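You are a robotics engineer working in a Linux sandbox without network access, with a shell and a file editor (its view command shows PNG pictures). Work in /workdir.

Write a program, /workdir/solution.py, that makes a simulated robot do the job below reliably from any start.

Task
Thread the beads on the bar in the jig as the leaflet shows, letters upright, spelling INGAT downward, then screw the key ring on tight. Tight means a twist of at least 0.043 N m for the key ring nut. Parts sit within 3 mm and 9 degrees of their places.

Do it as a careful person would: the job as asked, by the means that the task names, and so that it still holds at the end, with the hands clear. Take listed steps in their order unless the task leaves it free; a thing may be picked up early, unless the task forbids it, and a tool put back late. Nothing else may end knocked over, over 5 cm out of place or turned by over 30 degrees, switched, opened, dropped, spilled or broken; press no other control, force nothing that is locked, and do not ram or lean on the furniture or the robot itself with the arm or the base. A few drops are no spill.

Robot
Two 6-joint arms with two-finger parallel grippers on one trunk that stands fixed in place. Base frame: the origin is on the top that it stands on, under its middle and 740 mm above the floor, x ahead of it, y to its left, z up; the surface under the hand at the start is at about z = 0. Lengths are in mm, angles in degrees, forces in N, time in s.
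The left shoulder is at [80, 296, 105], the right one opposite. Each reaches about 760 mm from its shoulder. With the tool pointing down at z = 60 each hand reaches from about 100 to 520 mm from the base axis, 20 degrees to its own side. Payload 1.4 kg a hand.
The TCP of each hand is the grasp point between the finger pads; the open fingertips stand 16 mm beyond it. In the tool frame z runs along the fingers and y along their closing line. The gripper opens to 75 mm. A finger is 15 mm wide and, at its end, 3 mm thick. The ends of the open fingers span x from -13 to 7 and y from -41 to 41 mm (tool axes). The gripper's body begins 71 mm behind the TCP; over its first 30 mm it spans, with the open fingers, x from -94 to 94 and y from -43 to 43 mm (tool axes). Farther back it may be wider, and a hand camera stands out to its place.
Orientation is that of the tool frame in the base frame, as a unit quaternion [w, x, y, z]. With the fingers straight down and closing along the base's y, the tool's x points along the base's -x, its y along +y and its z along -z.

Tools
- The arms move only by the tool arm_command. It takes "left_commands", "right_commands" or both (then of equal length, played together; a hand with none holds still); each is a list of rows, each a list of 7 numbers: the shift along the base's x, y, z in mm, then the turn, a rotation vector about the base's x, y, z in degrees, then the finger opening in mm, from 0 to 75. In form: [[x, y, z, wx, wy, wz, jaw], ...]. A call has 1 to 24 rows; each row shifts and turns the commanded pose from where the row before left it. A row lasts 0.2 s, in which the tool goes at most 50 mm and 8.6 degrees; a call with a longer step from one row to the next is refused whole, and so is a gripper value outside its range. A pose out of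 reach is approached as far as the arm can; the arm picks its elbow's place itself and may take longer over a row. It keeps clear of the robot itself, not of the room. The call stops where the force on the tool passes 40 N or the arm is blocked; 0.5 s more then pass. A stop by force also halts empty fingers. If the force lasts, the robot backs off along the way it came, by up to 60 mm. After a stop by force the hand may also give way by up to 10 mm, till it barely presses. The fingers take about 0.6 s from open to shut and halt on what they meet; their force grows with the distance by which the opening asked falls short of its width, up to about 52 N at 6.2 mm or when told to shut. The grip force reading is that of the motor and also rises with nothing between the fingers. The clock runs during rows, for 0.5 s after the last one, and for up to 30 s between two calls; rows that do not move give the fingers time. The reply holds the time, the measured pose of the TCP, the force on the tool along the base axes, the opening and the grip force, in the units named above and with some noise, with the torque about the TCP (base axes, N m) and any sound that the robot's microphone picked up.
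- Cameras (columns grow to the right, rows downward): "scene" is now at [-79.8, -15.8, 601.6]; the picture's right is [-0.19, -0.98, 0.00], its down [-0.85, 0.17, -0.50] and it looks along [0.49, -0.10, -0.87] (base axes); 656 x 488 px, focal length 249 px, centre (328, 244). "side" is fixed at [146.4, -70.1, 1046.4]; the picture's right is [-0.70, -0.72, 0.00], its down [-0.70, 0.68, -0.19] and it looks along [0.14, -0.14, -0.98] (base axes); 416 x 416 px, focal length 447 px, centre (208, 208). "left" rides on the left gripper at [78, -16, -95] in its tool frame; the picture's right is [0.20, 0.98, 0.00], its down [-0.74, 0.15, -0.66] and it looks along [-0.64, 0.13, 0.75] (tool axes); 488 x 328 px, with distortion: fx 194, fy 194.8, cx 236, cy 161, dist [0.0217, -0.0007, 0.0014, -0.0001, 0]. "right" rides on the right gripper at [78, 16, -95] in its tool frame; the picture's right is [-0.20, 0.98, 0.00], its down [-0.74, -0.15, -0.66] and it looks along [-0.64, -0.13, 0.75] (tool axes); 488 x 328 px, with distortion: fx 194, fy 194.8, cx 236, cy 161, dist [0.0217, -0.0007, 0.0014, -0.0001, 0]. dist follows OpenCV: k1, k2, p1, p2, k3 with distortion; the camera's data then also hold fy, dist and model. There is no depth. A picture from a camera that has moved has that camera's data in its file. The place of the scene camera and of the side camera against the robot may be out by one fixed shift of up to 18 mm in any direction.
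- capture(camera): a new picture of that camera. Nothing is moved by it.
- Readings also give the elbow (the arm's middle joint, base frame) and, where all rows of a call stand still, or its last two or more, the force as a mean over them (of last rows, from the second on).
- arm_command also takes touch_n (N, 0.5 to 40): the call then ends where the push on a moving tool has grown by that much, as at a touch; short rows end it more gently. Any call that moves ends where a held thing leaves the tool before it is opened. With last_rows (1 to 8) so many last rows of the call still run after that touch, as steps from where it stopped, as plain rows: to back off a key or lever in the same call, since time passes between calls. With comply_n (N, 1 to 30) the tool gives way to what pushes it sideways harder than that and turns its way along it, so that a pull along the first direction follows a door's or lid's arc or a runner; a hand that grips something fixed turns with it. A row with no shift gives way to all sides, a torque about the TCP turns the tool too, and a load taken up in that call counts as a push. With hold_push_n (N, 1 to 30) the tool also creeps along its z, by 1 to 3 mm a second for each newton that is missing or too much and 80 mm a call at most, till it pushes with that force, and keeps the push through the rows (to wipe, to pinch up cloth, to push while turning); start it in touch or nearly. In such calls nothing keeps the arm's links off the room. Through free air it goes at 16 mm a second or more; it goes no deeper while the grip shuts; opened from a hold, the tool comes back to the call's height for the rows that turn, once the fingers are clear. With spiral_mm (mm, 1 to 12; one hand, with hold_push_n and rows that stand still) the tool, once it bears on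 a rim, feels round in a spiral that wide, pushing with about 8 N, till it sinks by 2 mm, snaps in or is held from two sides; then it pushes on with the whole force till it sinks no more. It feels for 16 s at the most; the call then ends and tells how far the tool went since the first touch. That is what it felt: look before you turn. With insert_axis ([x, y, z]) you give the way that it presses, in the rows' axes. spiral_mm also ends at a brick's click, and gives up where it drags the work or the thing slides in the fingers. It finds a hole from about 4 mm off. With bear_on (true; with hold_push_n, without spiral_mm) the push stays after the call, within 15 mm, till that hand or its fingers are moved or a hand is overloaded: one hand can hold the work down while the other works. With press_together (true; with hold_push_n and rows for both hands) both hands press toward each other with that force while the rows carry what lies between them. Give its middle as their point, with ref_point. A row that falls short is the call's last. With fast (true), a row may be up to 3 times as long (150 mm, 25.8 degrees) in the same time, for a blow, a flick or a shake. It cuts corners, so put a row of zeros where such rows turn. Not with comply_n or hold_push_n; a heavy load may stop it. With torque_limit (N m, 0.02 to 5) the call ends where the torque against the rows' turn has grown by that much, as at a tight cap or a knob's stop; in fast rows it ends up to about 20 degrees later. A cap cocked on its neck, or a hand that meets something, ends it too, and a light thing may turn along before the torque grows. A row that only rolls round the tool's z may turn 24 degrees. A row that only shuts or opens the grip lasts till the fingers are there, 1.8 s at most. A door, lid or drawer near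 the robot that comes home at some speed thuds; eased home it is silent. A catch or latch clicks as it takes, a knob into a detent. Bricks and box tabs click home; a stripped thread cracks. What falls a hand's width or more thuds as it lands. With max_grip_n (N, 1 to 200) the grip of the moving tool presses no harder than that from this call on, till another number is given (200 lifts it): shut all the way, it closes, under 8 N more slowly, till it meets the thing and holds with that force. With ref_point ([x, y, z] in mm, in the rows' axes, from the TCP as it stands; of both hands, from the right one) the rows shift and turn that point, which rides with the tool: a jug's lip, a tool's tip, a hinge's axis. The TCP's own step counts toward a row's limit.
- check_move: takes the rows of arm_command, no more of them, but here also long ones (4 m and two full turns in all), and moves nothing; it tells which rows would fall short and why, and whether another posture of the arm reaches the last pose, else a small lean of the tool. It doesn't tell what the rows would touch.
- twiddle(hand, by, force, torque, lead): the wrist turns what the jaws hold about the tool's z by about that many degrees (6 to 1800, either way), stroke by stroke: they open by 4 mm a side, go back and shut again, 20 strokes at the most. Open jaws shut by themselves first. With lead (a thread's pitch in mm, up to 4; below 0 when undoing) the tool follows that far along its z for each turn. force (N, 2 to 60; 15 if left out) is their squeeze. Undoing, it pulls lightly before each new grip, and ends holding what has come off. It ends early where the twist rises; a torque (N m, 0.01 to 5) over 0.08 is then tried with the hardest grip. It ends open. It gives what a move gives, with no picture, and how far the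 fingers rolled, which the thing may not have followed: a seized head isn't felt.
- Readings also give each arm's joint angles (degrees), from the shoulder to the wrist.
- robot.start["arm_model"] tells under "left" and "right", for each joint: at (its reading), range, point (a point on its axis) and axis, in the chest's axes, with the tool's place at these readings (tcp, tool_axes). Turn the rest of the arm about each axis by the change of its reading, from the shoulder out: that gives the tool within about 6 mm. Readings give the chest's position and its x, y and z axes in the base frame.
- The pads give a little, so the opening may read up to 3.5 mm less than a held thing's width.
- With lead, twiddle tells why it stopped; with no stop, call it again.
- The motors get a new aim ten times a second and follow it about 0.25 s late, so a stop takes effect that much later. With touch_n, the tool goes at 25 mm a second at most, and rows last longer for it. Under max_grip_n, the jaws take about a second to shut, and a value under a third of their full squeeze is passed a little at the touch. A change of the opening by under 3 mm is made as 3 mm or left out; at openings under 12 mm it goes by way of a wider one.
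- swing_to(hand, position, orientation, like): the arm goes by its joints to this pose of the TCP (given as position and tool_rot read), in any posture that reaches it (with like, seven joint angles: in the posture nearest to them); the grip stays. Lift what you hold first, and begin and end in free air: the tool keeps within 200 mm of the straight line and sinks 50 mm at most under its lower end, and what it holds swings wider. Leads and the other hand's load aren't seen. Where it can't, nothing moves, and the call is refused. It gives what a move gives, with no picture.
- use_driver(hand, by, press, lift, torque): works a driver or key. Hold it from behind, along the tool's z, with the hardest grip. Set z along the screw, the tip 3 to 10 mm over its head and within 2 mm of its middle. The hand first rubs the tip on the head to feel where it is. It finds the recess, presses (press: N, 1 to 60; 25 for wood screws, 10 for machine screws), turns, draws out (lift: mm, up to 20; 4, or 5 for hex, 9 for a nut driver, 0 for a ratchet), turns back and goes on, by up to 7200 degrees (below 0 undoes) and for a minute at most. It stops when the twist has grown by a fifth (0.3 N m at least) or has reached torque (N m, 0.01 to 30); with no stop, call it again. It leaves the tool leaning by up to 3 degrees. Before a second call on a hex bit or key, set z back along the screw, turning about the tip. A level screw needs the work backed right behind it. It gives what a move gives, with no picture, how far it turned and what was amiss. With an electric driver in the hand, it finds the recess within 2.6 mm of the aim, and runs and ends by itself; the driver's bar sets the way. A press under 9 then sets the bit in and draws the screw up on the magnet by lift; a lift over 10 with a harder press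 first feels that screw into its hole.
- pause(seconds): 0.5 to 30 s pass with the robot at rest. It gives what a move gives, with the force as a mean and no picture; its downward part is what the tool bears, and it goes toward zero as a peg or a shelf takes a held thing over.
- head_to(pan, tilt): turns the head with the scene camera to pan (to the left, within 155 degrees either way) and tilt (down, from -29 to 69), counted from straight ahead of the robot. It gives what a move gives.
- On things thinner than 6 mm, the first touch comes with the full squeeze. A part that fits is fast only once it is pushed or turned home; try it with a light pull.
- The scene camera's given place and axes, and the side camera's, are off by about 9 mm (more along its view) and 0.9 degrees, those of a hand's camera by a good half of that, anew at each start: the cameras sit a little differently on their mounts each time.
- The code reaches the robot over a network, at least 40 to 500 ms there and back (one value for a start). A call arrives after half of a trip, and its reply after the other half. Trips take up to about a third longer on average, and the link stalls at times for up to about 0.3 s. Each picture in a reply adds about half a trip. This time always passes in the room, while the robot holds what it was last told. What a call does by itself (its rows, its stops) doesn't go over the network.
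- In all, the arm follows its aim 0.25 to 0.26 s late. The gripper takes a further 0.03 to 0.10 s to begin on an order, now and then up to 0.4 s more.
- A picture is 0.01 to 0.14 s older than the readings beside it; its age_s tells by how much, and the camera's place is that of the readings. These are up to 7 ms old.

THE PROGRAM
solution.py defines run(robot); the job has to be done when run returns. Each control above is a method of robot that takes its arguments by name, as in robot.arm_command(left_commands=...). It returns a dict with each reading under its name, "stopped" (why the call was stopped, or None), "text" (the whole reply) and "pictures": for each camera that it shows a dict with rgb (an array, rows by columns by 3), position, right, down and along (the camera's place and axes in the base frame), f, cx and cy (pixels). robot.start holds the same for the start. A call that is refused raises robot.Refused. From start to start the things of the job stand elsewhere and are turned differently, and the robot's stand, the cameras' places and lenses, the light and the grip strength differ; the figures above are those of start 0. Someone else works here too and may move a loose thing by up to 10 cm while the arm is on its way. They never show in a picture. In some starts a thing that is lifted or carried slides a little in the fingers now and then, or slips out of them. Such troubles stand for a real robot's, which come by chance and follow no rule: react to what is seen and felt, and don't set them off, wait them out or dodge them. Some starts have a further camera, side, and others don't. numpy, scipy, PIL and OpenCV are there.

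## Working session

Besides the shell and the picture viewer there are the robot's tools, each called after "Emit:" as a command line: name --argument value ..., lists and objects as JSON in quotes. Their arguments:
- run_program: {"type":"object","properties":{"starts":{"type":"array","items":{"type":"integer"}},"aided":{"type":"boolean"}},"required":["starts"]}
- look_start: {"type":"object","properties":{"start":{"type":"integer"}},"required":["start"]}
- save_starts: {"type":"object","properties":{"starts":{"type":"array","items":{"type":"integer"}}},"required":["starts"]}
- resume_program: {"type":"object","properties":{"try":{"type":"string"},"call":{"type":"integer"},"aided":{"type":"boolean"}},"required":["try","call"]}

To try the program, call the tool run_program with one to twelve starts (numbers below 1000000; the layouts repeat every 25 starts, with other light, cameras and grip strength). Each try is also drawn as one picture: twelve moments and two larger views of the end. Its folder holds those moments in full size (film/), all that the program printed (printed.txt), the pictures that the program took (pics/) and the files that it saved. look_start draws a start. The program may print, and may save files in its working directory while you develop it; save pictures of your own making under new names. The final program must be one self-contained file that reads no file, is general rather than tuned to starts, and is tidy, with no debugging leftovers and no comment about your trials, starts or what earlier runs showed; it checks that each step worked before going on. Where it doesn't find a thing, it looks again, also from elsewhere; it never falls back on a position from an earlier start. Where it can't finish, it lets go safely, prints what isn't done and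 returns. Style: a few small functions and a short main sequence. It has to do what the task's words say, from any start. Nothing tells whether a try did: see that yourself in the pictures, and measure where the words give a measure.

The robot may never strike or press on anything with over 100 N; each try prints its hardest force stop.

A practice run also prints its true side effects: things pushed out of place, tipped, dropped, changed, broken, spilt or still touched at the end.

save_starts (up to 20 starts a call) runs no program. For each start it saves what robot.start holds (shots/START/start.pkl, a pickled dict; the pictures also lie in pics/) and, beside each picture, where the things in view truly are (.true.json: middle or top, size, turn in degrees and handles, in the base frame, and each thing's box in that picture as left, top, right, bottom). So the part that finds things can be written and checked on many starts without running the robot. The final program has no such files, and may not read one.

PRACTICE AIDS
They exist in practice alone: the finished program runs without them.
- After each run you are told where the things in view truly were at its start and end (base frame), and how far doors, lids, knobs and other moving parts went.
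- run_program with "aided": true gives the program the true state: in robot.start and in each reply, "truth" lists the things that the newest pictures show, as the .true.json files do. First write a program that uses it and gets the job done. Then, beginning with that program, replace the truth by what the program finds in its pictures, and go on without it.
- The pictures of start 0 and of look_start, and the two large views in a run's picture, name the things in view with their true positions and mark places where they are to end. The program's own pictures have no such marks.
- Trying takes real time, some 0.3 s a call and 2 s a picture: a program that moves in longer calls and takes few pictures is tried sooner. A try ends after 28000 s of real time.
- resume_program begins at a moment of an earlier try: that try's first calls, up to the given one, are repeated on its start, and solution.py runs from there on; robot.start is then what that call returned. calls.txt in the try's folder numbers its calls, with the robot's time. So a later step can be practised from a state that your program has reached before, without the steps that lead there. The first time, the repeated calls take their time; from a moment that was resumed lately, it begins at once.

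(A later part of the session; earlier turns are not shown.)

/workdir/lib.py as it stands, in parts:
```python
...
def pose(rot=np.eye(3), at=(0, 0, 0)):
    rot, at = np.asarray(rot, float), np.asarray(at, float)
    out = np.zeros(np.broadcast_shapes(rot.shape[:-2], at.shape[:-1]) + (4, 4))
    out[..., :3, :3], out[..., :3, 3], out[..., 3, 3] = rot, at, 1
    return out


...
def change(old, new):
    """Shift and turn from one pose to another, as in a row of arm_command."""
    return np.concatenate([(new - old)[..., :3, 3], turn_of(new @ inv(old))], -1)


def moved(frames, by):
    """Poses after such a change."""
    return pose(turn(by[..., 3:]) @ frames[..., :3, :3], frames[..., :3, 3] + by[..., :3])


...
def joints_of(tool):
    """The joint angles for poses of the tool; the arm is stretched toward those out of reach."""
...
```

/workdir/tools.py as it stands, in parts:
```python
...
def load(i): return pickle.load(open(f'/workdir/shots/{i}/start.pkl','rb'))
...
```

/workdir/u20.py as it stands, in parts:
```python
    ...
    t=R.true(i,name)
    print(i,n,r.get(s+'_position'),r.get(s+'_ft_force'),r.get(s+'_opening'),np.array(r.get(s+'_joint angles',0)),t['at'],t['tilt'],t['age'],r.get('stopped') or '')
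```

```bash
cd /workdir && cat src/82_stack.py src/85_screw.py src/90_main.py; cat mk.sh; ls; ls tries 2>/dev/null | tail -30
```

```text
# ---------------------------------------------------------------- the stack on the bar

BAR_JAW, SQUARE, ASKEW, NUDGE = 44, 4, 9, 14
WAY_IN = np.array([[45, 0, 26], [22, 0, 21], [0, 0, 16], [0, 0, 2.0]])


def match_on_bar(bench, bead, view):
    """How well a bead shows on top of the stack, and by how many degrees it is turned from square."""
    view.board, view.clutter = ~view.hidden, view.hidden
    place, angles = bench.next_place(), np.arange(0, bead.period, 3)
    poses = pose(spin(Z, angles + LEAD)[:, None], place + lattice([-1, 0, 1], [-1, 0, 1], span(-3, 3, 1.5)))
    sighted = sighting(view, bead, place)
    scores = np.array([evidence(bead, some, sighted).sum(0) for some in poses])
    mean = np.exp(10 * scores).sum(1) @ np.exp(2j * np.pi * angles / bead.period)
    return support(bead, poses.reshape(-1, 4, 4)[scores.argmax()], sighted), np.angle(mean) / 2 / np.pi * bead.period


def about_bar(angles):
    return pose(spin(Z, angles), [*BAR, 0]) @ pose(at=[*-BAR, 0])


def plan_squaring(bench, arm, bead):
    """The tool's poses on its way to a bead on the bar: from the side, leaning to pass the bar's tip."""
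    headings, pitches = lattice(range(LEAD, 360, 90 if bead.shape == "cube" else 10), span(-30, 10, 5)).T
    ways = facing(headings[:, None], pitches[:, None], bench.next_place() + WAY_IN @ spin(Z, -headings))
    q = arm.joints(np.concatenate([ways, about_bar([-NUDGE, NUDGE]) @ ways[:, -1:]], 1))
    room = np.minimum(leeway(q), bench.clearance(arm, q, BAR_JAW, bead) - 6).min(1)
    if room.max() < -3:
        raise Trouble("the hand cannot get at it")
    return ways[room.argmax()]


def square_up(bench, arm, bead):
    """Looks closely at a bead on the bar, and turns it bit by bit till it is square to the board."""
    (beside, _, above, around), hold = plan_squaring(bench, arm, bead), pose(at=HOLD)
    arm.jaw = BAR_JAW
    bench.travel(arm, arm.joints(beside))
    try:
        for allowed in [SQUARE] * 4 + [ASKEW] * 3:
            arm.glide(above)
            shows, askew = match_on_bar(bench, bead, bench.look(arm))
            if shows < SEEN or abs(askew) <= allowed:
                return
            if arm.settle(about_bar(np.clip(askew, -NUDGE, NUDGE)) @ around @ hold, ON_BAR, hold, tries=6) < 2.5:
                arm.grip(0)
                arm.glide(around)
                arm.grip(BAR_JAW)
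        raise Trouble("it does not follow the fingers")
    finally:
        arm.grip(BAR_JAW)
        arm.glide(above)
        arm.glide(beside)


def seat(bench, arm, bead):
    """Tells whether a bead shows in its place on the bar. If so, sees to it that it sits square."""
    bead.pose = None
    for aside in (0, 50, -50):
        with suppress(Trouble):
            shows, askew = match_on_bar(bench, bead, bench.look_at(arm, bench.next_place(), 150, aside))
            if shows > SEEN:
                break
    else:
        return False
    try:
        if bead.shape == "flower" or bead.shape == "cube" and abs(askew) > SQUARE:
            square_up(bench, arm, bead)
    except Trouble as trouble:
        print("The %s may sit askew: %s." % (bead.name, trouble))
    return True


# ---------------------------------------------------------------- screwing

THREAD_PITCH, NUT_JAW, NUT_GRIP, TIGHT = 0.7, 38, 40, 0.13
NUT_ON_TIP, NUT_HOME = BAR_TOP + 3, BAR_TOP - 1


def around_nut(arm, angles, height, pitch=6):
    return facing(arm.heading(BAR) + angles, pitch + 0 * angles, [*BAR, height])


def angle_of(arm, frame):
    """How far the tool or the nut is turned at the bar, from the arm's own direction."""
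    return (np.degrees(np.arctan2(-frame[0, 1], frame[1, 1])) - arm.heading(BAR) + 180) % 360 - 180


def turn_hand(arm, angle, height, **options):
    """Turns the hand about the bar. The first row turns too, since a torque limit goes by its direction."""
    arm.send(arm.joints(around_nut(arm, span(angle_of(arm, arm.tool()), angle, 6.5)[1:], height)), **options)


def regrip(bench, arm, angle, height):
    """Grips the nut anew at an angle; tells whether it is between the fingers."""
    arm.grip(NUT_JAW)
    turn_hand(arm, angle, height + 0.5)
    bench.look(arm)
    arm.settle(around_nut(arm, angle, height) @ pose(at=HOLD), ON_BAR, pose(at=HOLD), tries=6)
    return arm.grip(0, NUT_GRIP) > 10


def tighten(bench, arm, ring):
    """Turns the nut clockwise till it resists, and does so again in a new grip. False if it is missing.

    Each grip follows the ring's angle, since the ring has to stay flat between the fingers.
    Before the nut is all the way down, it has to resist more often to count as tight.
    """
    height, resisted = NUT_ON_TIP, 0
    for _ in range(30):
        start, end = (ring + 22, ring - 18) if resisted else (min((ring + 70) % 180 - 70, 100), -85)
        if not regrip(bench, arm, start, height):
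            return False
        turn_hand(arm, end, height, torque_limit=TIGHT)
        resists = "torque" in (arm.stopped or "") or arm.twist > 2 * TIGHT
        ring, resisted = angle_of(arm, arm.tool()), (resisted + 1) * resists
        if resisted > (1 if height < NUT_HOME + 1 else 4):
            return True
        height = max(height - THREAD_PITCH * (start - ring) / 360, NUT_HOME)
    raise Trouble("the key ring does not get tight")


def screw_on(bench, arm, nut):
    """Takes the hand to the nut on the bar's tip, tightens it and draws back; tells whether it was there."""
    nut.pose[:3, 3] = *BAR, NUT_ON_TIP
    above, arm.jaw = around_nut(arm, 0.0, NUT_ON_TIP + 45, 28), NUT_JAW
    bench.travel(arm, arm.joints(above))
    arm.glide(around_nut(arm, 0.0, NUT_ON_TIP))
    try:
        return tighten(bench, arm, angle_of(arm, nut.pose))
    finally:
        arm.grip(NUT_JAW)
        turn_hand(arm, 0, NUT_ON_TIP)
        arm.glide(above)


# ---------------------------------------------------------------- the job

def mount(bench, part):
    """Gets a bead on the bar, or the key ring on its tip and tight."""
    for _ in range(5):
        bring_to_bar(bench, part)
        if (screw_on if part.shape == "nut" else seat)(bench, bench.arms[0], part):
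            bench.threaded += 1
            return
    raise Trouble("the %s does not stay on the bar" % part.name)


def run(robot):
    try:
        bench = Bench(robot)
    except Trouble as trouble:
        print("Nothing is done: %s." % trouble)
        return
    try:
        for arm in bench.arms:
            leave_leaflet(bench, arm)
        get_ready(bench, bench.arms[0])
        for part in bench.parts[:len(CHARM)]:
            mount(bench, part)
        print("The beads are on the bar and the key ring is tight.")
    except Exception as trouble:
        missing = ", ".join(part.name for part in bench.parts[bench.threaded:len(CHARM)])
        print("Not done (%s). Still to be put on: %s." % (trouble, missing))
    for arm in bench.arms:
        if arm.load:
            free_hand(bench, arm)
        fold(bench, arm)
#!/bin/bash
cd /workdir; cat src/*.py > lib.py
if [ -n "$1" ]; then cat lib.py dev/harness.py dev/$1.py > solution.py; fi
if [ -n "$2" ]; then python3 -c "
import base64,zlib,sys
print('BLOB=%r'%base64.b64encode(zlib.compress(open('$2','rb').read())))" >> solution.py; fi
a1.py
a2.py
a3.py
a4.py
a5.py
a6.py
an.py
b1.py
b2.py
b3.py
b4.py
b5.py
b6.py
b7.py
d1.py
dev
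ds.py
ds2.py
e1.py
e2.py
ed.py
f1.py
f2.py
f3.py
g1.py
g10.py
g11.py
g12.py
g13.py
g2.py
g3.py
g4.py
g5.py
g6.py
g7.py
g8.py
g9.py
h1.py
h2.py
h3.py
h4.py
h5.py
h6.py
k1.py
l1.py
l2.py
l3.py
l4.py
l5.py
l6.py
l7.py
lib.py
lint.py
mk.sh
n1.py
n10.py
n2.py
n3.py
n4.py
n5.py
n6.py
n7.py
n8.py
n9.py
p1.py
p2.py
p3.py
p4.py
p5.py
p6.py
pics
rep.py
runs
s1.py
s2.py
s3.py
s4.py
s5.py
s6.py
sc.py
sc2.py
sc3.py
sc4.py
shots
solution.py
src
src_old1
src_old10
src_old11
src_old12
src_old13
src_old14
src_old2
src_old3
src_old4
src_old5
src_old6
src_old7
src_old8
src_old9
stack.py
start0
t1.py
t10.py
t11.py
t12.py
t13.py
t14.py
t15.py
t16.py
t2.py
t20.py
t21.py
t22.py
t23.py
t24.py
t25.py
t26.py
t27.py
t28.py
t3.py
t30.py
t31.py
t32.py
t33.py
t34.py
t35.py
t36.py
t37.py
t38.py
t39.py
t4.py
t40.py
t41.py
t5.py
t6.py
t7.py
t8.py
t9.py
tmp
tools.py
u1.py
u10.py
u11.py
u12.py
u13.py
u14.py
u15.py
u16.py
u17.py
u18.py
u19.py
u2.py
u20.py
u21.py
u22.py
u3.py
u4.py
u5.py
u6.py
u7.py
u8.py
u9.py
un.py
v1.py
v10.py
v11.py
v2.py
v3.py
v4.py
v5.py
v6.py
v7.py
v8.py
v9.py
w1.py
w2.py
w3.py
```

```bash
cd /workdir && ls runs | tail -40; ls runs/058_start409 | head; cat runs/058_start409/printed.txt | head -40; sed -n 300,345p runs/058_start409/calls.txt | cut -c1-260; cat dev/harness.py
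```

```text
050_start230
050_start237
051_start201
052_start306
052_start307
052_start308
052_start309
052_start310
052_start312
053_start313
053_start314
053_start315
053_start316
053_start317
053_start319
054_start309
054_start315
054_start316
056_start320
056_start321
056_start322
056_start323
056_start340
056_start365
057_start400
057_start401
057_start402
057_start403
057_start404
057_start405
058_start406
058_start407
058_start408
058_start409
058_start410
058_start415
060_start406
060_start409
061_start409
062_start409
calls.txt
film
film.png
pics
printed.txt
solution.py
Trying again: the blue bead did not come up.
Trying again: the right arm was stopped: stopped in row 15 (right hand): the held thing left the tool; the commanded pose is now the measured one.
Trying again: the fingers do not get around the key ring.
Trying again: the fingers do not get around the key ring.
Trying again: the fingers do not get around the key ring.
Trying again: the fingers do not get around the key ring.
Trying again: the fingers do not get around the key ring.
Trying again: the fingers do not get around the key ring.
Trying again: the fingers do not get around the key ring.
Trying again: the fingers do not get around the key ring.
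Trying again: the fingers do not get around the key ring.
Trying again: the fingers do not get around the key ring.
Trying again: the fingers do not get around the key ring.
Trying again: the fingers do not get around the key ring.
Trying again: the fingers do not get around the key ring.
Trying again: the fingers do not get around the key ring.
Not done (the key ring does not get to the bar). Still to be put on: key ring.
300 653.6 s arm_command
301 655.3 s arm_command
302 656.5 s arm_command
303 658.9 s arm_command
304 663.2 s arm_command
305 663.3 s capture
306 668.9 s arm_command
307 670.2 s arm_command
308 670.3 s capture
309 677.9 s arm_command
310 682.1 s arm_command
311 682.2 s capture
312 689.0 s arm_command
313 690.2 s arm_command
314 690.3 s capture
315 697.5 s arm_command
316 698.3 s arm_command
317 698.4 s capture
318 706.8 s arm_command
319 706.9 s capture
320 710.4 s arm_command
321 715.7 s arm_command
322 715.8 s capture
323 719.0 s arm_command
324 724.7 s arm_command
325 725.9 s arm_command
326 726.0 s capture
327 730.6 s arm_command
328 730.7 s capture
329 734.4 s arm_command
330 736.2 s arm_command
331 737.9 s arm_command
332 739.5 s arm_command
333 741.1 s arm_command
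334 743.1 s arm_command
335 744.9 s arm_command
336 746.9 s arm_command
337 748.7 s arm_command
338 750.8 s arm_command
339 752.8 s arm_command
340 754.8 s arm_command
341 755.8 s arm_command
342 758.0 s arm_command
343 763.5 s arm_command
344 764.7 s arm_command
345 764.8 s capture
import pickle, time, traceback
np.set_printoptions(precision=2,suppress=True,linewidth=170)
class Log:
    def __init__(s,robot): s.r=robot; s.start=robot.start; s.Refused=robot.Refused; s.log=[('start',{},robot.start)]; s.notes=[]; s.truth={}; s.see(robot.start)
    def see(s,r):
        for t in r.get('truth') or []: s.truth[t['name']]=t
    def __getattr__(s,n):
        def f(**k):
            r=getattr(s.r,n)(**k); s.log.append((n,k,r)); s.see(r); return r
        return f
    def note(s,*a): s.notes.append((len(s.log)-1,)+a)
    def save(s):
        for i,(n,k,r) in enumerate(s.log):
            if i and r.get('pictures'):
                r['pictures']={c:{a:b for a,b in p.items() if a!='rgb'} for c,p in r['pictures'].items()}
        pickle.dump((s.log,s.notes),open('log.pkl','wb'))
job=run
def run(robot):
    r=Log(robot)
    try: main(r)
    except Exception as e: print(repr(e),[(f.name,f.lineno) for f in traceback.extract_tb(e.__traceback__) if f.name!='g'][-5:])
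    finally: r.save()
def tcp_pose(heading,tilt,at,side=0): return pose(spin(Z,heading)@spin(Y,-tilt)@spin(X,side)@DOWN,at)
def true_pose(robot,name):
    b=robot.truth['bead board'];B=pose(spin(Z,b['yaw']),[*b['centre'][:2],0]);t=robot.truth[name]
    return inv(B)@pose(spin(Z,t['yaw']),t['centre'])
def say(a,tag):
    r=a.reply;s=a.side
    print(tag,'tcp',a.tool()[:3,3],'jaw',r[s+'_opening'],r[s+'_gripper_force'],'F',r[s+'_ft_force'],'T',r[s+'_torque'],r['stopped'],[l for l in r['text'].split('\n') if not l.split(':')[0] in r and l.strip()][:3])
def outward(a,at):
    o=np.asarray(at)[:2]-a.stand[:2,3];return np.degrees(np.arctan2(o[1],o[0]))
def calib(b,a):
    h=outward(a,BAR);R=spin(Z,h);bar=np.r_[BAR,0]
    for dh,tilt,side,o,s,z in [(0,28,0,-20,0,205),(35,30,0,-10,0,195),(-35,30,0,-10,30,195),(0,20,15,-60,-50,175),(0,20,-15,-70,50,175),(0,40,0,-70,0,210)]:
        b.travel(a,a.joints(tcp_pose(h+dh,tilt,bar+R@[o,s,z],side)));a.look()
    a.tips=find_fingertips(a.brightest);a.calibrate();a.look()
_look=Arm.look
def _noted(self,*a,**k):
    v=_look(self,*a,**k);self.robot.note('look',self.side,v.pose,self.tool(),self.opening,v.fixed);return v
Arm.look=_noted
def checkpoint(robot,b,tag):
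    b.robot=None
    for a in b.arms: a.robot=None
    st=dict(b.__dict__,arms=[dict(a.__dict__,eye=dict(a.eye.__dict__,rgb=None,grey=None,hidden=None),brightest=a.brightest.astype(np.float16),reply={k:v for k,v in a.reply.items() if k!='pictures'}) for a in b.arms],parts=[p.__dict__ for p in b.parts],truth=robot.truth)
    for k in list(st):
        if k in('views',): st[k]=[]
    pickle.dump(st,open(f'ck_{tag}.pkl','wb'));print('ck',tag,len(robot.log)-1,end=' ')
    b.robot=robot
    for a in b.arms: a.robot=robot
def restore(robot,blob):
    import base64,zlib
    st=pickle.loads(zlib.decompress(base64.b64decode(blob)))
    def make(c,d): o=c.__new__(c);o.__dict__.update(d);return o
    robot.truth.update(st.pop('truth'))
    b=make(Bench,st);b.robot=robot;b.parts=[make(Part,p) for p in b.parts];b.arms=[make(Arm,a) for a in b.arms]
    for a in b.arms: a.robot=robot;a.eye=make(View,a.eye);a.brightest=a.brightest.astype(np.float32)
    return b
```

```bash
cd /workdir && export OMP_NUM_THREADS=1 && cat > x1.py <<'E'
import pickle,glob,sys,re
from lib import *
np.set_printoptions(precision=1,suppress=True,linewidth=190)
def meas(r,s):
    rot=Rotation.from_quat(np.roll(r[s+"_tool_rot"],-1)).as_matrix()
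    return pose(rot,r[s+"_position"])
for f in sorted(glob.glob('runs/*/log.pkl')):
    try: log,notes=pickle.load(open(f,'rb'))
    except Exception as e: continue
    for i,(n,k,r) in enumerate(log):
        t=r.get('text','')
        if n=='arm_command' and ('reach' in t or 'short' in t):
            print(f,i,r.get('stopped'),[l for l in t.split('\n') if 'reach' in l or 'short' in l][:2])
E
python3 x1.py | cut -c1-420 | tail -60
```

```text
runs/020_start103/log.pkl 303 None ['left hand out of reach, approached as far as the arm can: row 1 (row 1: the arm would meet the other arm; short by 1.0 mm and 3.0 degrees)']
runs/020_start103/log.pkl 304 None ['left hand out of reach, approached as far as the arm can: row 1 (row 1: the arm would meet the other arm; short by 2.0 mm and 3.0 degrees)']
runs/020_start103/log.pkl 305 None ['left hand out of reach, approached as far as the arm can: row 1 (row 1: the arm would meet the other arm; short by 2.0 mm and 4.0 degrees)']
runs/020_start103/log.pkl 308 None ['left hand out of reach, approached as far as the arm can: row 5 (row 5: the arm would meet the other arm; short by 3.0 mm and 2.0 degrees)']
runs/020_start103/log.pkl 311 None ['left hand out of reach, approached as far as the arm can: row 11 (row 11: the arm would meet the other arm; short by 3.0 mm and 4.0 degrees)']
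runs/020_start103/log.pkl 316 None ['left hand out of reach, approached as far as the arm can: row 1 (row 1: the arm would meet the other arm; short by 11.0 mm and 1.0 degrees)']
runs/020_start103/log.pkl 318 None ['left hand out of reach, approached as far as the arm can: row 1 (row 1: the arm would meet the other arm; short by 10.0 mm and 1.0 degrees)']
runs/020_start103/log.pkl 326 None ['left hand out of reach, approached as far as the arm can: row 6 (row 6: the arm would meet the other arm; short by 18.0 mm and 2.0 degrees)']
runs/020_start103/log.pkl 328 None ['left hand out of reach, approached as far as the arm can: row 1 (row 1: the arm would meet the other arm; short by 11.0 mm and 1.0 degrees)']
runs/020_start103/log.pkl 331 None ['left hand out of reach, approached as far as the arm can: row 1 (row 1: the arm would meet the other arm; short by 5.0 mm and 2.0 degrees)']
runs/020_start103/log.pkl 332 None ['left hand out of reach, approached as far as the arm can: row 1 (row 1: the arm would meet the other arm; short by 5.0 mm and 1.0 degrees)']
runs/020_start103/log.pkl 333 None ['left hand out of reach, approached as far as the arm can: row 1 (row 1: the arm would meet the other arm; short by 4.0 mm and 4.0 degrees)']
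runs/020_start103/log.pkl 334 None ['left hand out of reach, approached as far as the arm can: row 1 (row 1: the arm would meet the other arm; short by 4.0 mm and 4.0 degrees)']
runs/020_start103/log.pkl 337 None ['left hand out of reach, approached as far as the arm can: row 6 (row 6: the arm would meet the other arm; short by 3.0 mm and 4.0 degrees)']
runs/020_start103/log.pkl 339 None ['left hand out of reach, approached as far as the arm can: row 1 (row 1: the arm would meet the other arm; short by 3.0 mm and 2.0 degrees)']
runs/020_start103/log.pkl 341 None ['left hand out of reach, approached as far as the arm can: row 1 (row 1: the arm would meet the other arm; short by 4.0 mm and 2.0 degrees)']
runs/027_start101/log.pkl 303 None ["left hand out of reach, approached as far as the arm can: row 15 (row 15: the arm would meet the robot's body; short by 2.0 mm and 4.0 degrees)"]
runs/027_start101/log.pkl 397 None ["left hand out of reach, approached as far as the arm can: row 6 (row 6: the arm would meet the robot's body; short by 4.0 mm and 2.0 degrees)"]
runs/027_start101/log.pkl 412 None ["left hand out of reach, approached as far as the arm can: row 13 (row 13: the arm would meet the robot's body; short by 3.0 mm and 1.0 degrees)"]
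runs/027_start101/log.pkl 425 None ["left hand out of reach, approached as far as the arm can: row 22 (row 22: the arm would meet the robot's body; short by 4.0 mm and 1.0 degrees)"]
runs/027_start101/log.pkl 432 None ["left hand out of reach, approached as far as the arm can: row 19 (row 19: the arm would meet the robot's body; short by 5.0 mm and 1.0 degrees)"]
runs/027_start101/log.pkl 443 None ["left hand out of reach, approached as far as the arm can: row 6 (row 6: the arm would meet the robot's body; short by 7.0 mm and 1.0 degrees)"]
runs/029_start100/log.pkl 116 None ["right hand out of reach, approached as far as the arm can: row 14 (row 14: the arm would meet the robot's body; short by 11.0 mm and 3.0 degrees)"]
runs/029_start100/log.pkl 120 None ["right hand out of reach, approached as far as the arm can: row 9 (row 9: the arm would meet the robot's body; short by 5.0 mm and 1.0 degrees)"]
runs/029_start100/log.pkl 123 None ["right hand out of reach, approached as far as the arm can: row 12 (row 12: the arm would meet the robot's body; short by 6.0 mm and 1.0 degrees)"]
runs/029_start100/log.pkl 128 None ["right hand out of reach, approached as far as the arm can: row 21 (row 21: the arm would meet the robot's body; short by 6.0 mm and 2.0 degrees)"]
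runs/029_start100/log.pkl 131 None ["right hand out of reach, approached as far as the arm can: row 12 (row 12: the arm would meet the robot's body; short by 13.0 mm and 2.0 degrees)"]
runs/032_start100/log.pkl 115 None ["right hand out of reach, approached as far as the arm can: row 1 (row 1: the arm would meet the robot's body; short by 5.0 mm and 1.0 degrees)"]
runs/032_start100/log.pkl 117 None ["right hand out of reach, approached as far as the arm can: row 1 (row 1: the arm would meet the robot's body; short by 11.0 mm and 1.0 degrees)"]
runs/032_start100/log.pkl 128 None ["right hand out of reach, approached as far as the arm can: row 1 (row 1: the arm would meet the robot's body; short by 6.0 mm and 1.0 degrees)"]
runs/032_start100/log.pkl 130 None ["right hand out of reach, approached as far as the arm can: row 1 (row 1: the arm would meet the robot's body; short by 12.0 mm and 1.0 degrees)"]
runs/032_start100/log.pkl 139 None ["right hand out of reach, approached as far as the arm can: row 5 (row 5: the arm would meet the robot's body; short by 2.0 mm and 3.0 degrees)"]
runs/032_start100/log.pkl 150 None ["right hand out of reach, approached as far as the arm can: row 1 (row 1: the arm would meet the robot's body; short by 9.0 mm and 1.0 degrees)"]
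runs/032_start100/log.pkl 152 None ["right hand out of reach, approached as far as the arm can: row 1 (row 1: the arm would meet the robot's body; short by 11.0 mm and 1.0 degrees)"]
runs/032_start100/log.pkl 161 None ["right hand out of reach, approached as far as the arm can: row 9 (row 9: the arm would meet the robot's body; short by 1.0 mm and 4.0 degrees)"]
runs/032_start100/log.pkl 172 None ["right hand out of reach, approached as far as the arm can: row 1 (row 1: the arm would meet the robot's body; short by 8.0 mm and 1.0 degrees)"]
runs/032_start100/log.pkl 174 None ["right hand out of reach, approached as far as the arm can: row 1 (row 1: the arm would meet the robot's body; short by 11.0 mm and 1.0 degrees)"]
runs/032_start100/log.pkl 185 None ["right hand out of reach, approached as far as the arm can: row 1 (row 1: the arm would meet the robot's body; short by 4.0 mm and 0.0 degrees)"]
runs/032_start100/log.pkl 187 None ["right hand out of reach, approached as far as the arm can: row 1 (row 1: the arm would meet the robot's body; short by 12.0 mm and 1.0 degrees)"]
runs/032_start100/log.pkl 198 None ["right hand out of reach, approached as far as the arm can: row 2 (row 2: the arm would meet the robot's body; short by 8.0 mm and 0.0 degrees)"]
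runs/032_start100/log.pkl 200 None ["right hand out of reach, approached as far as the arm can: row 1 (row 1: the arm would meet the robot's body; short by 8.0 mm and 1.0 degrees)"]
runs/032_start100/log.pkl 209 None ["right hand out of reach, approached as far as the arm can: row 9 (row 9: the arm would meet the robot's body; short by 1.0 mm and 3.0 degrees)"]
runs/032_start100/log.pkl 220 None ["right hand out of reach, approached as far as the arm can: row 2 (row 2: the arm would meet the robot's body; short by 8.0 mm and 1.0 degrees)"]
runs/032_start100/log.pkl 222 None ["right hand out of reach, approached as far as the arm can: row 1 (row 1: the arm would meet the robot's body; short by 11.0 mm and 1.0 degrees)"]
runs/032_start100/log.pkl 231 None ["right hand out of reach, approached as far as the arm can: row 11 (row 11: the arm would meet the robot's body; short by 5.0 mm and 1.0 degrees)"]
runs/032_start100/log.pkl 242 None ["right hand out of reach, approached as far as the arm can: row 2 (row 2: the arm would meet the robot's body; short by 6.0 mm and 1.0 degrees)"]
runs/032_start100/log.pkl 244 None ["right hand out of reach, approached as far as the arm can: row 1 (row 1: the arm would meet the robot's body; short by 10.0 mm and 1.0 degrees)"]
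runs/032_start100/log.pkl 253 None ["right hand out of reach, approached as far as the arm can: row 9 (row 9: the arm would meet the robot's body; short by 1.0 mm and 3.0 degrees)"]
runs/036_start103/log.pkl 270 None ["left hand out of reach, approached as far as the arm can: row 1 (row 1: the arm would meet the robot's body; short by 4.0 mm and 1.0 degrees)"]
runs/036_start103/log.pkl 272 None ["left hand out of reach, approached as far as the arm can: row 2 (row 2: the arm would meet the robot's body; short by 4.0 mm and 0.0 degrees)"]
runs/038_start116/log.pkl 399 None ['left hand out of reach, approached as far as the arm can: row 9 (row 9: the arm would meet the other arm; short by 29.0 mm and 4.0 degrees)']
runs/038_start116/log.pkl 400 None ['left hand out of reach, approached as far as the arm can: row 1 (row 1: the arm would meet the other arm; short by 31.0 mm and 5.0 degrees)']
runs/038_start116/log.pkl 401 None ['left hand out of reach, approached as far as the arm can: row 1 (row 1: the arm would meet the other arm; short by 28.0 mm and 5.0 degrees)']
runs/038_start116/log.pkl 402 None ['left hand out of reach, approached as far as the arm can: row 1 (row 1: the arm would meet the other arm; short by 17.0 mm and 4.0 degrees)']
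runs/038_start117/log.pkl 332 None ['right hand out of reach, approached as far as the arm can: row 18 (row 18: the arm would meet the other arm; short by 7.0 mm and 6.0 degrees)']
runs/038_start117/log.pkl 378 None ['right hand out of reach, approached as far as the arm can: row 7 (row 7: the arm would meet the other arm; short by 1.0 mm and 6.0 degrees)']
runs/040_start129/log.pkl 519 None ["left hand out of reach, approached as far as the arm can: row 20 (row 20: the arm would meet the robot's body; short by 4.0 mm and 1.0 degrees)"]
runs/040_start129/log.pkl 551 None ["right hand out of reach, approached as far as the arm can: row 2 (row 2: the arm would meet the robot's body; short by 9.0 mm and 3.0 degrees)"]
runs/040_start129/log.pkl 554 None ["right hand out of reach, approached as far as the arm can: row 8 (row 8: the arm would meet the robot's body; short by 5.0 mm and 4.0 degrees)"]
runs/051_start201/log.pkl 1 None ['left hand out of reach, approached as far as the arm can: row 2 (row 2: joint 4 at its end (1 is at the shoulder); short by 22.0 mm and 0.0 degrees)']
```

```bash
cd /workdir && export OMP_NUM_THREADS=1 && cat > x2.py <<'E'
import pickle,glob,sys,re
from lib import *
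np.set_printoptions(precision=1,suppress=True,linewidth=220)
def meas(r,s):
    rot=Rotation.from_quat(np.roll(r[s+"_tool_rot"],-1)).as_matrix()
    return pose(rot,r[s+"_position"])
run,s,lo,hi=sys.argv[1],sys.argv[2],int(sys.argv[3]),int(sys.argv[4])
log,notes=pickle.load(open(f'runs/{run}/log.pkl','rb'))
foot=pose(at=(60,300 if s=='left' else -300,0))
c1=c2=meas(log[0][2],s)
for i,(n,k,r) in enumerate(log):
    if n!='arm_command' or s+'_commands' not in k: continue
    for row in k[s+'_commands']:
        c1=moved(c1,np.array(row[:6]));c2=moved(c2,np.array(row[:6]))
    m=meas(r,s)
    oor='out of reach' in r['text']
    if lo<=i<=hi:
        j=lambda c:joints_of(inv(foot)@c)-joints_of(inv(foot)@m)
        print(i,len(k[s+'_commands']),'OOR' if oor else '   ',(r['stopped'] or '')[:20],'keep',j(c1),'reset',j(c2),'q',joints_of(inv(foot)@m))
    if r['stopped']: c1=c2=m
    if oor: c2=m
E
python3 x2.py 051_start201 left 0 12; python3 x2.py 040_start129 right 545 570;python3 x2.py 040_start129 left 515 530; python3 x2.py 038_start116 left 395 420;  python3 x2.py 038_start117 right 328 345
```

```text
1 2 OOR  keep [ 0.4  2.5 -7.8  6.   0.2  0.3] reset [ 0.4  2.5 -7.8  6.   0.2  0.3] q [ 49.7 -21.9  99.6  86.6  -0.3  -0.5]
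7 23      keep [ 0.1  1.4 -7.1  5.6 -0.8 -0.2] reset [ 0.7 -1.   1.3 -1.  -0.8  0.5] q [-47.9   2.2  85.6  84.2   1.7  -1.1]
9 24      keep [ 0.5  1.4 -4.9  3.9 -0.7 -1.1] reset [ 0.8  1.1  0.8 -1.5 -1.2 -0.7] q [-25.  -16.7 114.6  61.6   2.7 -78.5]
10 6      keep [-0.1  0.4 -5.5  5.6  0.1 -0.5] reset [ 0.2  0.7 -0.3  0.1 -0.5 -0.2] q [-23.9 -13.8 119.8  60.4   0.6 -80.8]
12 15      keep [-0.1 -0.1 -5.7  5.6  0.3 -0.4] reset [ 0.   0.7 -1.   0.3 -0.3 -0.2] q [ -11.3   -4.3  112.9   55.1   -8.3 -101.9]
550 24      keep [0.8 0.3 0.7 1.  0.7 1.4] reset [0.8 0.3 0.7 1.  0.7 1.4] q [ 79.3 -17.4 127.7  81.4   2.2  32.5]
551 8 OOR  keep [ 4.1 -0.   0.5 -0.2  0.2  1.2] reset [ 4.1 -0.   0.5 -0.2  0.2  1.2] q [ 86.4 -17.  128.8  81.5   2.4  34.8]
552 15      keep [ 3.2 -0.4  1.  -0.8 -0.7  0.1] reset [-0.6  0.7 -0.2 -1.  -1.7 -1. ] q [ 73.4 -21.8 121.2  80.2  13.4   6.4]
554 14 OOR  keep [ 4.1 -0.8  1.3 -0.6 -0.8  4.1] reset [ 0.4 -0.3  0.4 -0.7 -0.9  3.3] q [ 66.7 -14.5 128.4  83.    7.5  33.9]
555 16      keep [ 2.3 -1.4  2.  -3.1 -0.4  1.7] reset [-0.8 -0.6  0.5 -1.5 -0.6 -1.6] q [ 76.4 -12.2 113.9  76.1  -4.1   6.2]
557 24      keep [ 3.4  0.5 -0.5 -4.3  1.7  2.8] reset [-0.2 -0.6 -0.9 -2.3  0.4 -0.9] q [114.5 -27.  128.4  68.4   0.   47.5]
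558 6      keep [ 3.   0.5  0.8 -2.9  3.1  1.6] reset [-0.3 -0.8  0.5 -0.9  1.7 -1.8] q [118.  -25.9 125.   65.8  -1.2  51.9]
560 24      keep [ 4.5 -2.5  0.4 -1.4  2.4  3.1] reset [ 1.   0.1 -1.8 -0.8  1.6 -0.7] q [ 34.7 -25.1 125.8  76.5  -8.8  41.4]
561 8      keep [ 5.1 -3.9  2.2 -0.7  1.7  4.8] reset [ 2.8 -0.7 -0.3 -0.5  1.1  2.2] q [ 12.5 -23.6 123.5  77.   -7.1  32.8]
563 24      keep [ 1.1  0.4  0.1 -3.6 -4.  -1.3] reset [-1.   1.8 -2.3 -1.  -3.4 -4.1] q [ 58.8  -2.7 112.   73.7 -27.6 -51.3]
564 12      keep [ 0.4  1.4  0.2 -1.  -3.3 -0.6] reset [-1.6  2.2 -1.7  1.8 -2.4 -3.3] q [ 70.    2.2 109.2  71.6 -33.6 -73.6]
566 16      keep [ 0.6  0.1 -0.5  0.2 -2.8 -0. ] reset [-1.2  1.2 -2.5  1.2 -2.1 -2. ] q [ 52.    1.  103.3  75.1  -2.4 -91.9]
568 15      keep [ 0.5  0.9 -0.7 -0.2 -2.5 -0.6] reset [-1.3  1.3 -1.9  0.8 -2.  -2.6] q [ 75.2   4.6  97.4  72.6   3.8 -66.3]
570 18      keep [ 1.1 -0.9  0.9 -1.1 -2.5  0. ] reset [-1.   0.6 -1.1 -0.6 -2.4 -2.2] q [ 49.3 -11.  117.1  61.6  12.1 -53.1]
515 12      keep [-0.1  0.3 -0.6  0.4 -0.   0. ] reset [-0.1  0.3 -0.6  0.4 -0.   0. ] q [-81.9  23.   85.3  37.   29.8  51.6]
517 24      keep [ 0.3 -0.9 -0.2 -1.2 -1.   0.5] reset [ 0.3 -0.9 -0.2 -1.2 -1.   0.5] q [-66.2  -1.6  41.2  28.2  14.1  56.5]
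518 24      keep [-0.7  0.7 -0.4 -2.1  2.   0. ] reset [-0.7  0.7 -0.4 -2.1  2.   0. ] q [  69.6   -1.2   39.   298.7  -26.2 -138.4]
519 24 OOR  keep [ 0.1  5.3  8.7 -0.5  0.5 -9.4] reset [ 0.1  5.3  8.7 -0.5  0.5 -9.4] q [-120.5  -14.    39.9   46.6   16.3   12.8]
520 24      keep [-12.2   8.4  -0.2   6.1 -13.7 -14.3] reset [ 0.8  0.   1.2 -0.  -0.9  0.6] q [-66.1  -1.8  44.9  45.8   6.8  16. ]
521 24      keep [ -4.6  36.7 -44.9  23.4   2.9 -12.3] reset [-0.1  1.4  0.6  1.5  0.8  1.1] q [-81.   32.7  58.7  61.6  18.    0.1]
522 2      keep [ -4.4  35.  -45.4  22.6   1.7 -11.8] reset [ 0.2  0.1 -0.5  0.9  0.   1.8] q [-80.7  32.3  59.2  61.3  17.8   0.2]
524 23      keep [-11.2  20.5 -16.7  -4.1 -16.  -22.2] reset [ 0.2 -1.2  2.7 -2.  -0.9  1.2] q [-81.2  22.6  76.4  66.4  31.3  90.2]
526 16      keep [ -8.5  29.  -35.7  15.8 -11.  -14.8] reset [-0.2 -0.5  0.8  0.2 -0.1  1.4] q [-82.1  23.7  86.   37.   31.   49.1]
528 15      keep [ -6.8  27.9 -32.3  16.8  -6.5 -11.1] reset [ 0.1  0.   0.2  0.5 -0.6  1.5] q [-81.6  18.5  99.9  17.9  31.9  22.5]
530 15      keep [ -6.3  41.4 -57.6  29.1  -4.3 -11.9] reset [-0.   0.5 -0.2  1.  -0.7  1.7] q [-81.5  25.6  77.2  47.4  27.6  20.3]
395 24      keep [-0.3  0.9  1.   0.6  1.2  0.7] reset [-0.3  0.9  1.   0.6  1.2  0.7] q [-78.4  37.6  72.7  72.3  12.7 -52.9]
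396 3      keep [-0.  -0.7 -0.7 -0.2  0.2 -0.3] reset [-0.  -0.7 -0.7 -0.2  0.2 -0.3] q [-78.2  37.4  72.8  72.2  12.8 -52.9]
398 24      keep [-0.3 -0.5 -2.2 -0.2 -0.6  1.1] reset [-0.3 -0.5 -2.2 -0.2 -0.6  1.1] q [-75.6  13.2  55.5  41.5  16.7 -24.2]
399 24 OOR  keep [-3.8 14.7 35.2 13.8  6.1 14.4] reset [-3.8 14.7 35.2 13.8  6.1 14.4] q [-78.6  10.4  52.9  41.1  15.5  -6.2]
400 18 OOR  keep [-14.9 104.1 -39.2  61.1 -10.   29. ] reset [-0.8 13.7 22.2 32.9  4.  35.2] q [-78.6  10.3  53.   41.1  15.4  -6.2]
401 18 OOR  keep [-15.3 146.6 -39.3  88.1  -1.8  50.3] reset [ 3.9  8.3 28.4 31.  -0.2 -3.8] q [-78.6  10.3  53.1  41.   15.6  -6.3]
402 23 OOR  keep [-45.8 163.5 -39.2 118.3 -14.1  37.1] reset [-3.1 27.6  3.3 36.8 13.6 50.3] q [-78.7  10.4  53.   41.1  15.4  -6.3]
403 24      keep [ 167.9  214.2 -107.6  135.3  -22.   157.3] reset [ 1.7 -1.4  0.7  0.6  3.2  0.7] q [-78.9 -38.9 121.4  34.5   5.   18.1]
404 11      keep [ 193.1  204.2 -125.8  112.4  -32.6  124.2] reset [ 2.  -2.9 -1.4  1.9  1.2  0.8] q [-84.  -34.7 139.6  42.9  19.3  16.4]
406 24      keep [ 101.2  180.6  -76.    87.8    6.8 -150.9] reset [ 2.4 -0.3 -2.  -2.   1.8  1.7] q [-71.5 -14.7  89.8  39.9 -16.   46.5]
407 20      keep [  94.3  147.2  -63.1   55.7   16.1 -207.8] reset [ 1.1 -2.4  0.3 -0.4  1.3  0.7] q [-82.1  24.8  76.9  61.7  -2.8  56.1]
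409 14      keep [196.9 152.1 -75.6  95.4 -56.4  69.8] reset [ 1.3 -1.3  1.3 -0.8  0.8 -0.8] q [-80.5  25.1  89.3  52.   32.4  42. ]
411 24      keep [-44.3 166.6 -66.  129.2 -26.4  55.2] reset [-0.1 -0.9 -0.9 -2.1 -1.7 -1.6] q [-70.3  10.3  79.7  33.4  11.9 -14.6]
412 24      keep [-97.9 124.5 -51.1  24.3 -31.7 241.6] reset [-0.6  0.6 -3.3  3.6 -1.3 -1.3] q [-79.9  41.4  64.9  78.6  13.8 -66.7]
413 3      keep [-98.3 124.7 -50.7  25.6 -31.8 240.7] reset [-0.6 -0.5 -2.3  2.2 -3.  -0.3] q [-79.9  41.4  64.5  79.2  13.9 -67.1]
415 2      keep [-98.2 124.7 -50.7  25.7 -31.7 240.6] reset [-0.5 -0.6 -2.3  2.2 -2.9 -0.3] q [-80.   41.4  64.4  79.2  13.7 -67.1]
416 8      keep [-98.1 123.5 -47.   19.5 -33.1 240.6] reset [-0.2 -0.8 -2.1  2.1 -1.5 -0.1] q [-79.8  42.2  60.8  82.8  15.2 -66.9]
417 24      keep [179.2 162.5 -58.2  82.7 -32.9 125.4] reset [ 1.7 -3.   1.2  0.4  2.1  1.5] q [-75.1  14.1  72.   63.6  23.3  21.1]
418 16      keep [160.8 149.5 -64.5  60.4 -36.2 102.3] reset [ 1.3 -1.9 -0.2 -0.7  2.5 -0.2] q [-80.1  25.5  78.3  71.4  21.8  45.6]
420 8      keep [179.9 148.2 -67.4  79.7 -50.7  81.2] reset [ 0.9 -2.5  1.2 -0.2  1.3  0. ] q [-81.9  29.   81.2  60.8  27.5  46.2]
328 24      keep [-0.1 -0.2  0.8  0.  -0.4 -0.1] reset [-0.1 -0.2  0.8  0.  -0.4 -0.1] q [ 67.6  13.6 100.6  74.2 -40.3 -85.5]
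330 15      keep [ 0.1 -0.2 -0.3 -0.3  0.3  0. ] reset [ 0.1 -0.2 -0.3 -0.3  0.3  0. ] q [ 68.5  11.8  89.8  64.   -2.7 -66.8]
332 23 OOR  keep [-0.2  1.7 -0.4 -1.5 -0.1 13.3] reset [-0.2  1.7 -0.4 -1.5 -0.1 13.3] q [65.9 24.4 87.  53.  -6.8 32. ]
333 24      keep [-0.6  0.   1.9 -0.3 -0.6 10.5] reset [ 3.3 -1.1  0.7  2.2  0.2  0.9] q [100.9 -29.2 121.4  74.2  -0.8  36.8]
334 5      keep [-1.5  0.7  1.3 -1.3  0.6  9.8] reset [ 2.8 -0.4  0.1  1.3  1.5  0.5] q [103.5 -31.1 123.4  74.5  -1.9  36.5]
336 19      keep [-0.3  1.3  0.9 -1.5  0.3 12. ] reset [ 0.8 -1.1  0.7  1.2  0.5 -0.5] q [ 75.7 -11.4 131.1  49.1 -15.4  31.8]
338 24      keep [-1.   3.3  0.5 -1.8  0.5  9.1] reset [ 3.6 -2.   1.5  2.1  3.1 -0.4] q [ 98.5 -38.6 139.   47.9  -8.9 -35.5]
339 11      keep [-1.8  3.6 -1.4 -3.   0.  11. ] reset [ 2.4 -1.6  0.6  0.3  2.1  1.3] q [107.9 -28.4 138.7  44.4  -1.1 -44.1]
341 12      keep [-2.5  2.6 -0.5 -3.1 -0.7 10.3] reset [ 2.5 -1.2  0.2 -0.   2.7  0.7] q [112.6 -31.4 132.4  41.4  -3.1 -19.4]
343 10      keep [-2.7  2.2  0.3 -3.1 -1.4  9.6] reset [ 3.5 -0.5  0.   0.7  3.2  0.7] q [116.4 -39.5 135.5  40.4   6.1  -8.3]
345 24      keep [-0.2  2.8 -2.5 -1.8  1.2 10.9] reset [ 0.2 -1.6  0.8 -0.6  1.7 -2.1] q [ 69.4  -9.4 109.2  59.5   5.5 -54.2]
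```

```bash
cd /workdir && export OMP_NUM_THREADS=1 && cat > x3.py <<'E'
import pickle,glob,sys,re
from lib import *
np.set_printoptions(precision=1,suppress=True,linewidth=220)
def meas(r,s):
    rot=Rotation.from_quat(np.roll(r[s+"_tool_rot"],-1)).as_matrix()
    return pose(rot,r[s+"_position"])
out=[]
for f in sorted(glob.glob('runs/0[3-6]*/log.pkl')):
    if int(f[5:8])<36: continue
    try: log,notes=pickle.load(open(f,'rb'))
    except Exception as e: continue
    for s in ('left','right'):
        foot=pose(at=(60,300 if s=='left' else -300,0))
        c=meas(log[0][2],s); dirty=0
        for i,(n,k,r) in enumerate(log):
            if n!='arm_command' or s+'_commands' not in k: continue
            rows=np.array(k[s+'_commands'])
            for row in rows: c=moved(c,row[:6])
            m=meas(r,s)
            oor='out of reach' in r['text']
            nxt=log[i+1][0] if i+1<len(log) else ''
            if not oor and not r['stopped'] and nxt=='capture' and len(rows)>3:
                qc,qm=joints_of(inv(foot)@c),joints_of(inv(foot)@m)
                out.append((f[5:-8],s,i,dirty,qc,qm,change(c,m),np.array(r[s+'_joint angles'])))
            if r['stopped']: c=m;dirty=0
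            if oor: c=m;dirty=1
pickle.dump(out,open('tmp/x3.pkl','wb'))
print(len(out),sum(o[3] for o in out))
d=np.array([o[5]-o[4] for o in out if not o[3]])
print(np.percentile(abs(d),[50,90,99,99.9],axis=0))
for o in out:
    if not o[3] and abs(o[5]-o[4]).max()>1.6: print(o[0],o[1],o[2],o[4],o[5]-o[4],o[6])
E
python3 x3.py > tmp/x3.txt; wc -l tmp/x3.txt; head -70 tmp/x3.txt
```

```text
26 tmp/x3.txt
5969 265
[[0.1 0.2 0.2 0.2 0.1 0.1]
 [0.2 0.4 0.5 0.4 0.3 0.3]
 [0.4 0.7 0.9 0.8 0.6 0.7]
 [0.6 1.1 1.4 1.2 0.8 1.9]]
037_start110 right 410 [ 31.1   6.3  90.8  86.1  -5.7 -92.7] [-0.1 -0.1  0.7  0.7 -0.  -1.7] [-3.5 -2.7 -2.4 -0.5  1.   1.5]
037_start110 right 480 [ 30.1   8.3  88.7  82.6  -4.9 -59.2] [ 0.1 -0.2  0.3 -0.4  0.4 -2.3] [ 2.6 -0.4 -0.2 -0.2 -0.7  2.4]
037_start110 right 491 [ 27.8  10.2  86.5  80.5  -2.  -23.7] [ 0.   0.7 -0.4 -0.2  0.2 -1.8] [ 3.6  0.2 -1.6 -0.2 -0.1  1.8]
039_start103 left 422 [-45.9  13.8  80.9  76.    2.1   1.9] [ 0.1  0.  -0.  -0.1  0.  -2. ] [-0.7 -1.1  0.  -0.2  0.3  2.1]
040_start129 left 53 [-32.8  53.9  39.5  81.5  25.4  52.1] [ 0.   1.1  0.8 -4.8 -0.2  0.1] [ 14.1  -8.3 -12.8  -1.4  -2.5  -0. ]
040_start129 left 115 [-37.1  38.9  62.9  83.2  11.6  47.5] [ 0.1  0.1 -0.3 -1.7  0.   0. ] [ 6.8 -4.7 -0.8 -1.2 -1.5  0. ]
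040_start129 right 370 [ 49.2  57.8  30.1  61.2   3.6 -25.9] [-0.   0.4 -1.4  2.   0.1 -0. ] [-2.3 -3.6  1.8 -0.8  0.6 -0. ]
040_start131 left 96 [-53.9  53.5  33.7  60.3   6.2  -0.7] [-0.1  1.8  0.3  0.1 -0.3 -0. ] [ -0.8   0.9 -18.8   1.8   1.1   0.1]
041_start129 left 165 [-40.3  53.8  37.8  81.2 -17.9 -49.7] [-0.  -0.  -0.3 -2.4 -0.2 -0.2] [ 8.9 -7.   2.1 -1.7 -2.2  0.2]
043_start146 right 360 [17.6 13.8 81.9 79.4  2.8  8.7] [ 0.1  0.4 -0.5 -0.5  0.2 -1.9] [ 4.6 -0.3 -0.2 -0.2 -0.6  1.9]
043_start147 right 389 [24.2  9.  87.7 78.4 -0.5 12.3] [ 0.2  0.2 -0.4 -0.2  0.1 -2.5] [ 2.4  0.   0.7 -0.1 -0.6  2.7]
043_start149 right 428 [ 9.4  3.  94.5 79.1  5.  41.5] [-0.   0.3 -0.3 -0.4 -0.  -1.7] [ 2.1 -0.6 -0.2 -0.  -0.2  1.6]
044_start139 left 127 [-72.8  56.   33.1  80.5   1.3 -41.9] [-0.   0.9 -1.8  1.2 -0.3  0.1] [ 0.5  0.1  0.2  0.3 -0.2 -0. ]
044_start139 right 544 [26.5  8.7 88.2 77.5 -0.1 -0.3] [ 0.2  0.1 -0.2 -0.2  0.5 -2.5] [ 2.4 -1.2  0.3 -0.5 -0.6  2.7]
045_start156 left 188 [-60.1  54.9  28.2  65.6  -4.8  19.1] [-0.   1.6 -2.   0.7 -0.1 -0.1] [ 1.2 -1.9 -4.7  0.3  0.1  0.1]
045_start166 left 14 [-79.3  40.1  51.9  76.3  -4.8  22.6] [-0.1  0.9 -2.   1.   0.1 -0.2] [-0.8 -2.9  2.  -0.1  0.1  0. ]
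045_start166 left 230 [-31.5  54.8  37.3  75.9 -12.4 -54.8] [-0.   0.9 -1.7  1.   0.1 -0. ] [ 0.5 -0.9  0.1 -0.   0.2 -0. ]
050_start237 left 567 [-34.8  -1.9  99.   77.1   2.7  -2.6] [ 0.1 -0.1  0.2 -0.3  0.1 -1.9] [-0.2 -1.5 -0.1 -0.4  0.   2. ]
054_start309 right 270 [-16.6  56.3  33.3  80.1  -2.7 -41.1] [ 0.1  0.5 -0.4 -5.2  0.1 -0.3] [22.4 -5.7 -0.2 -1.6 -4.9  0.4]
054_start309 right 431 [ 19.9   8.   87.7  73.   -1.6 -10.7] [ 0.2 -0.1 -0.  -0.   0.2 -2.6] [ 1.  -1.   0.6 -0.6 -0.5  2.7]
056_start323 right 521 [21.7 21.8 70.8 79.5  1.   4.5] [-0.1  0.4 -0.5 -0.1 -0.  -1.7] [ 2.9 -0.8 -0.3 -0.1 -0.2  1.6]
```

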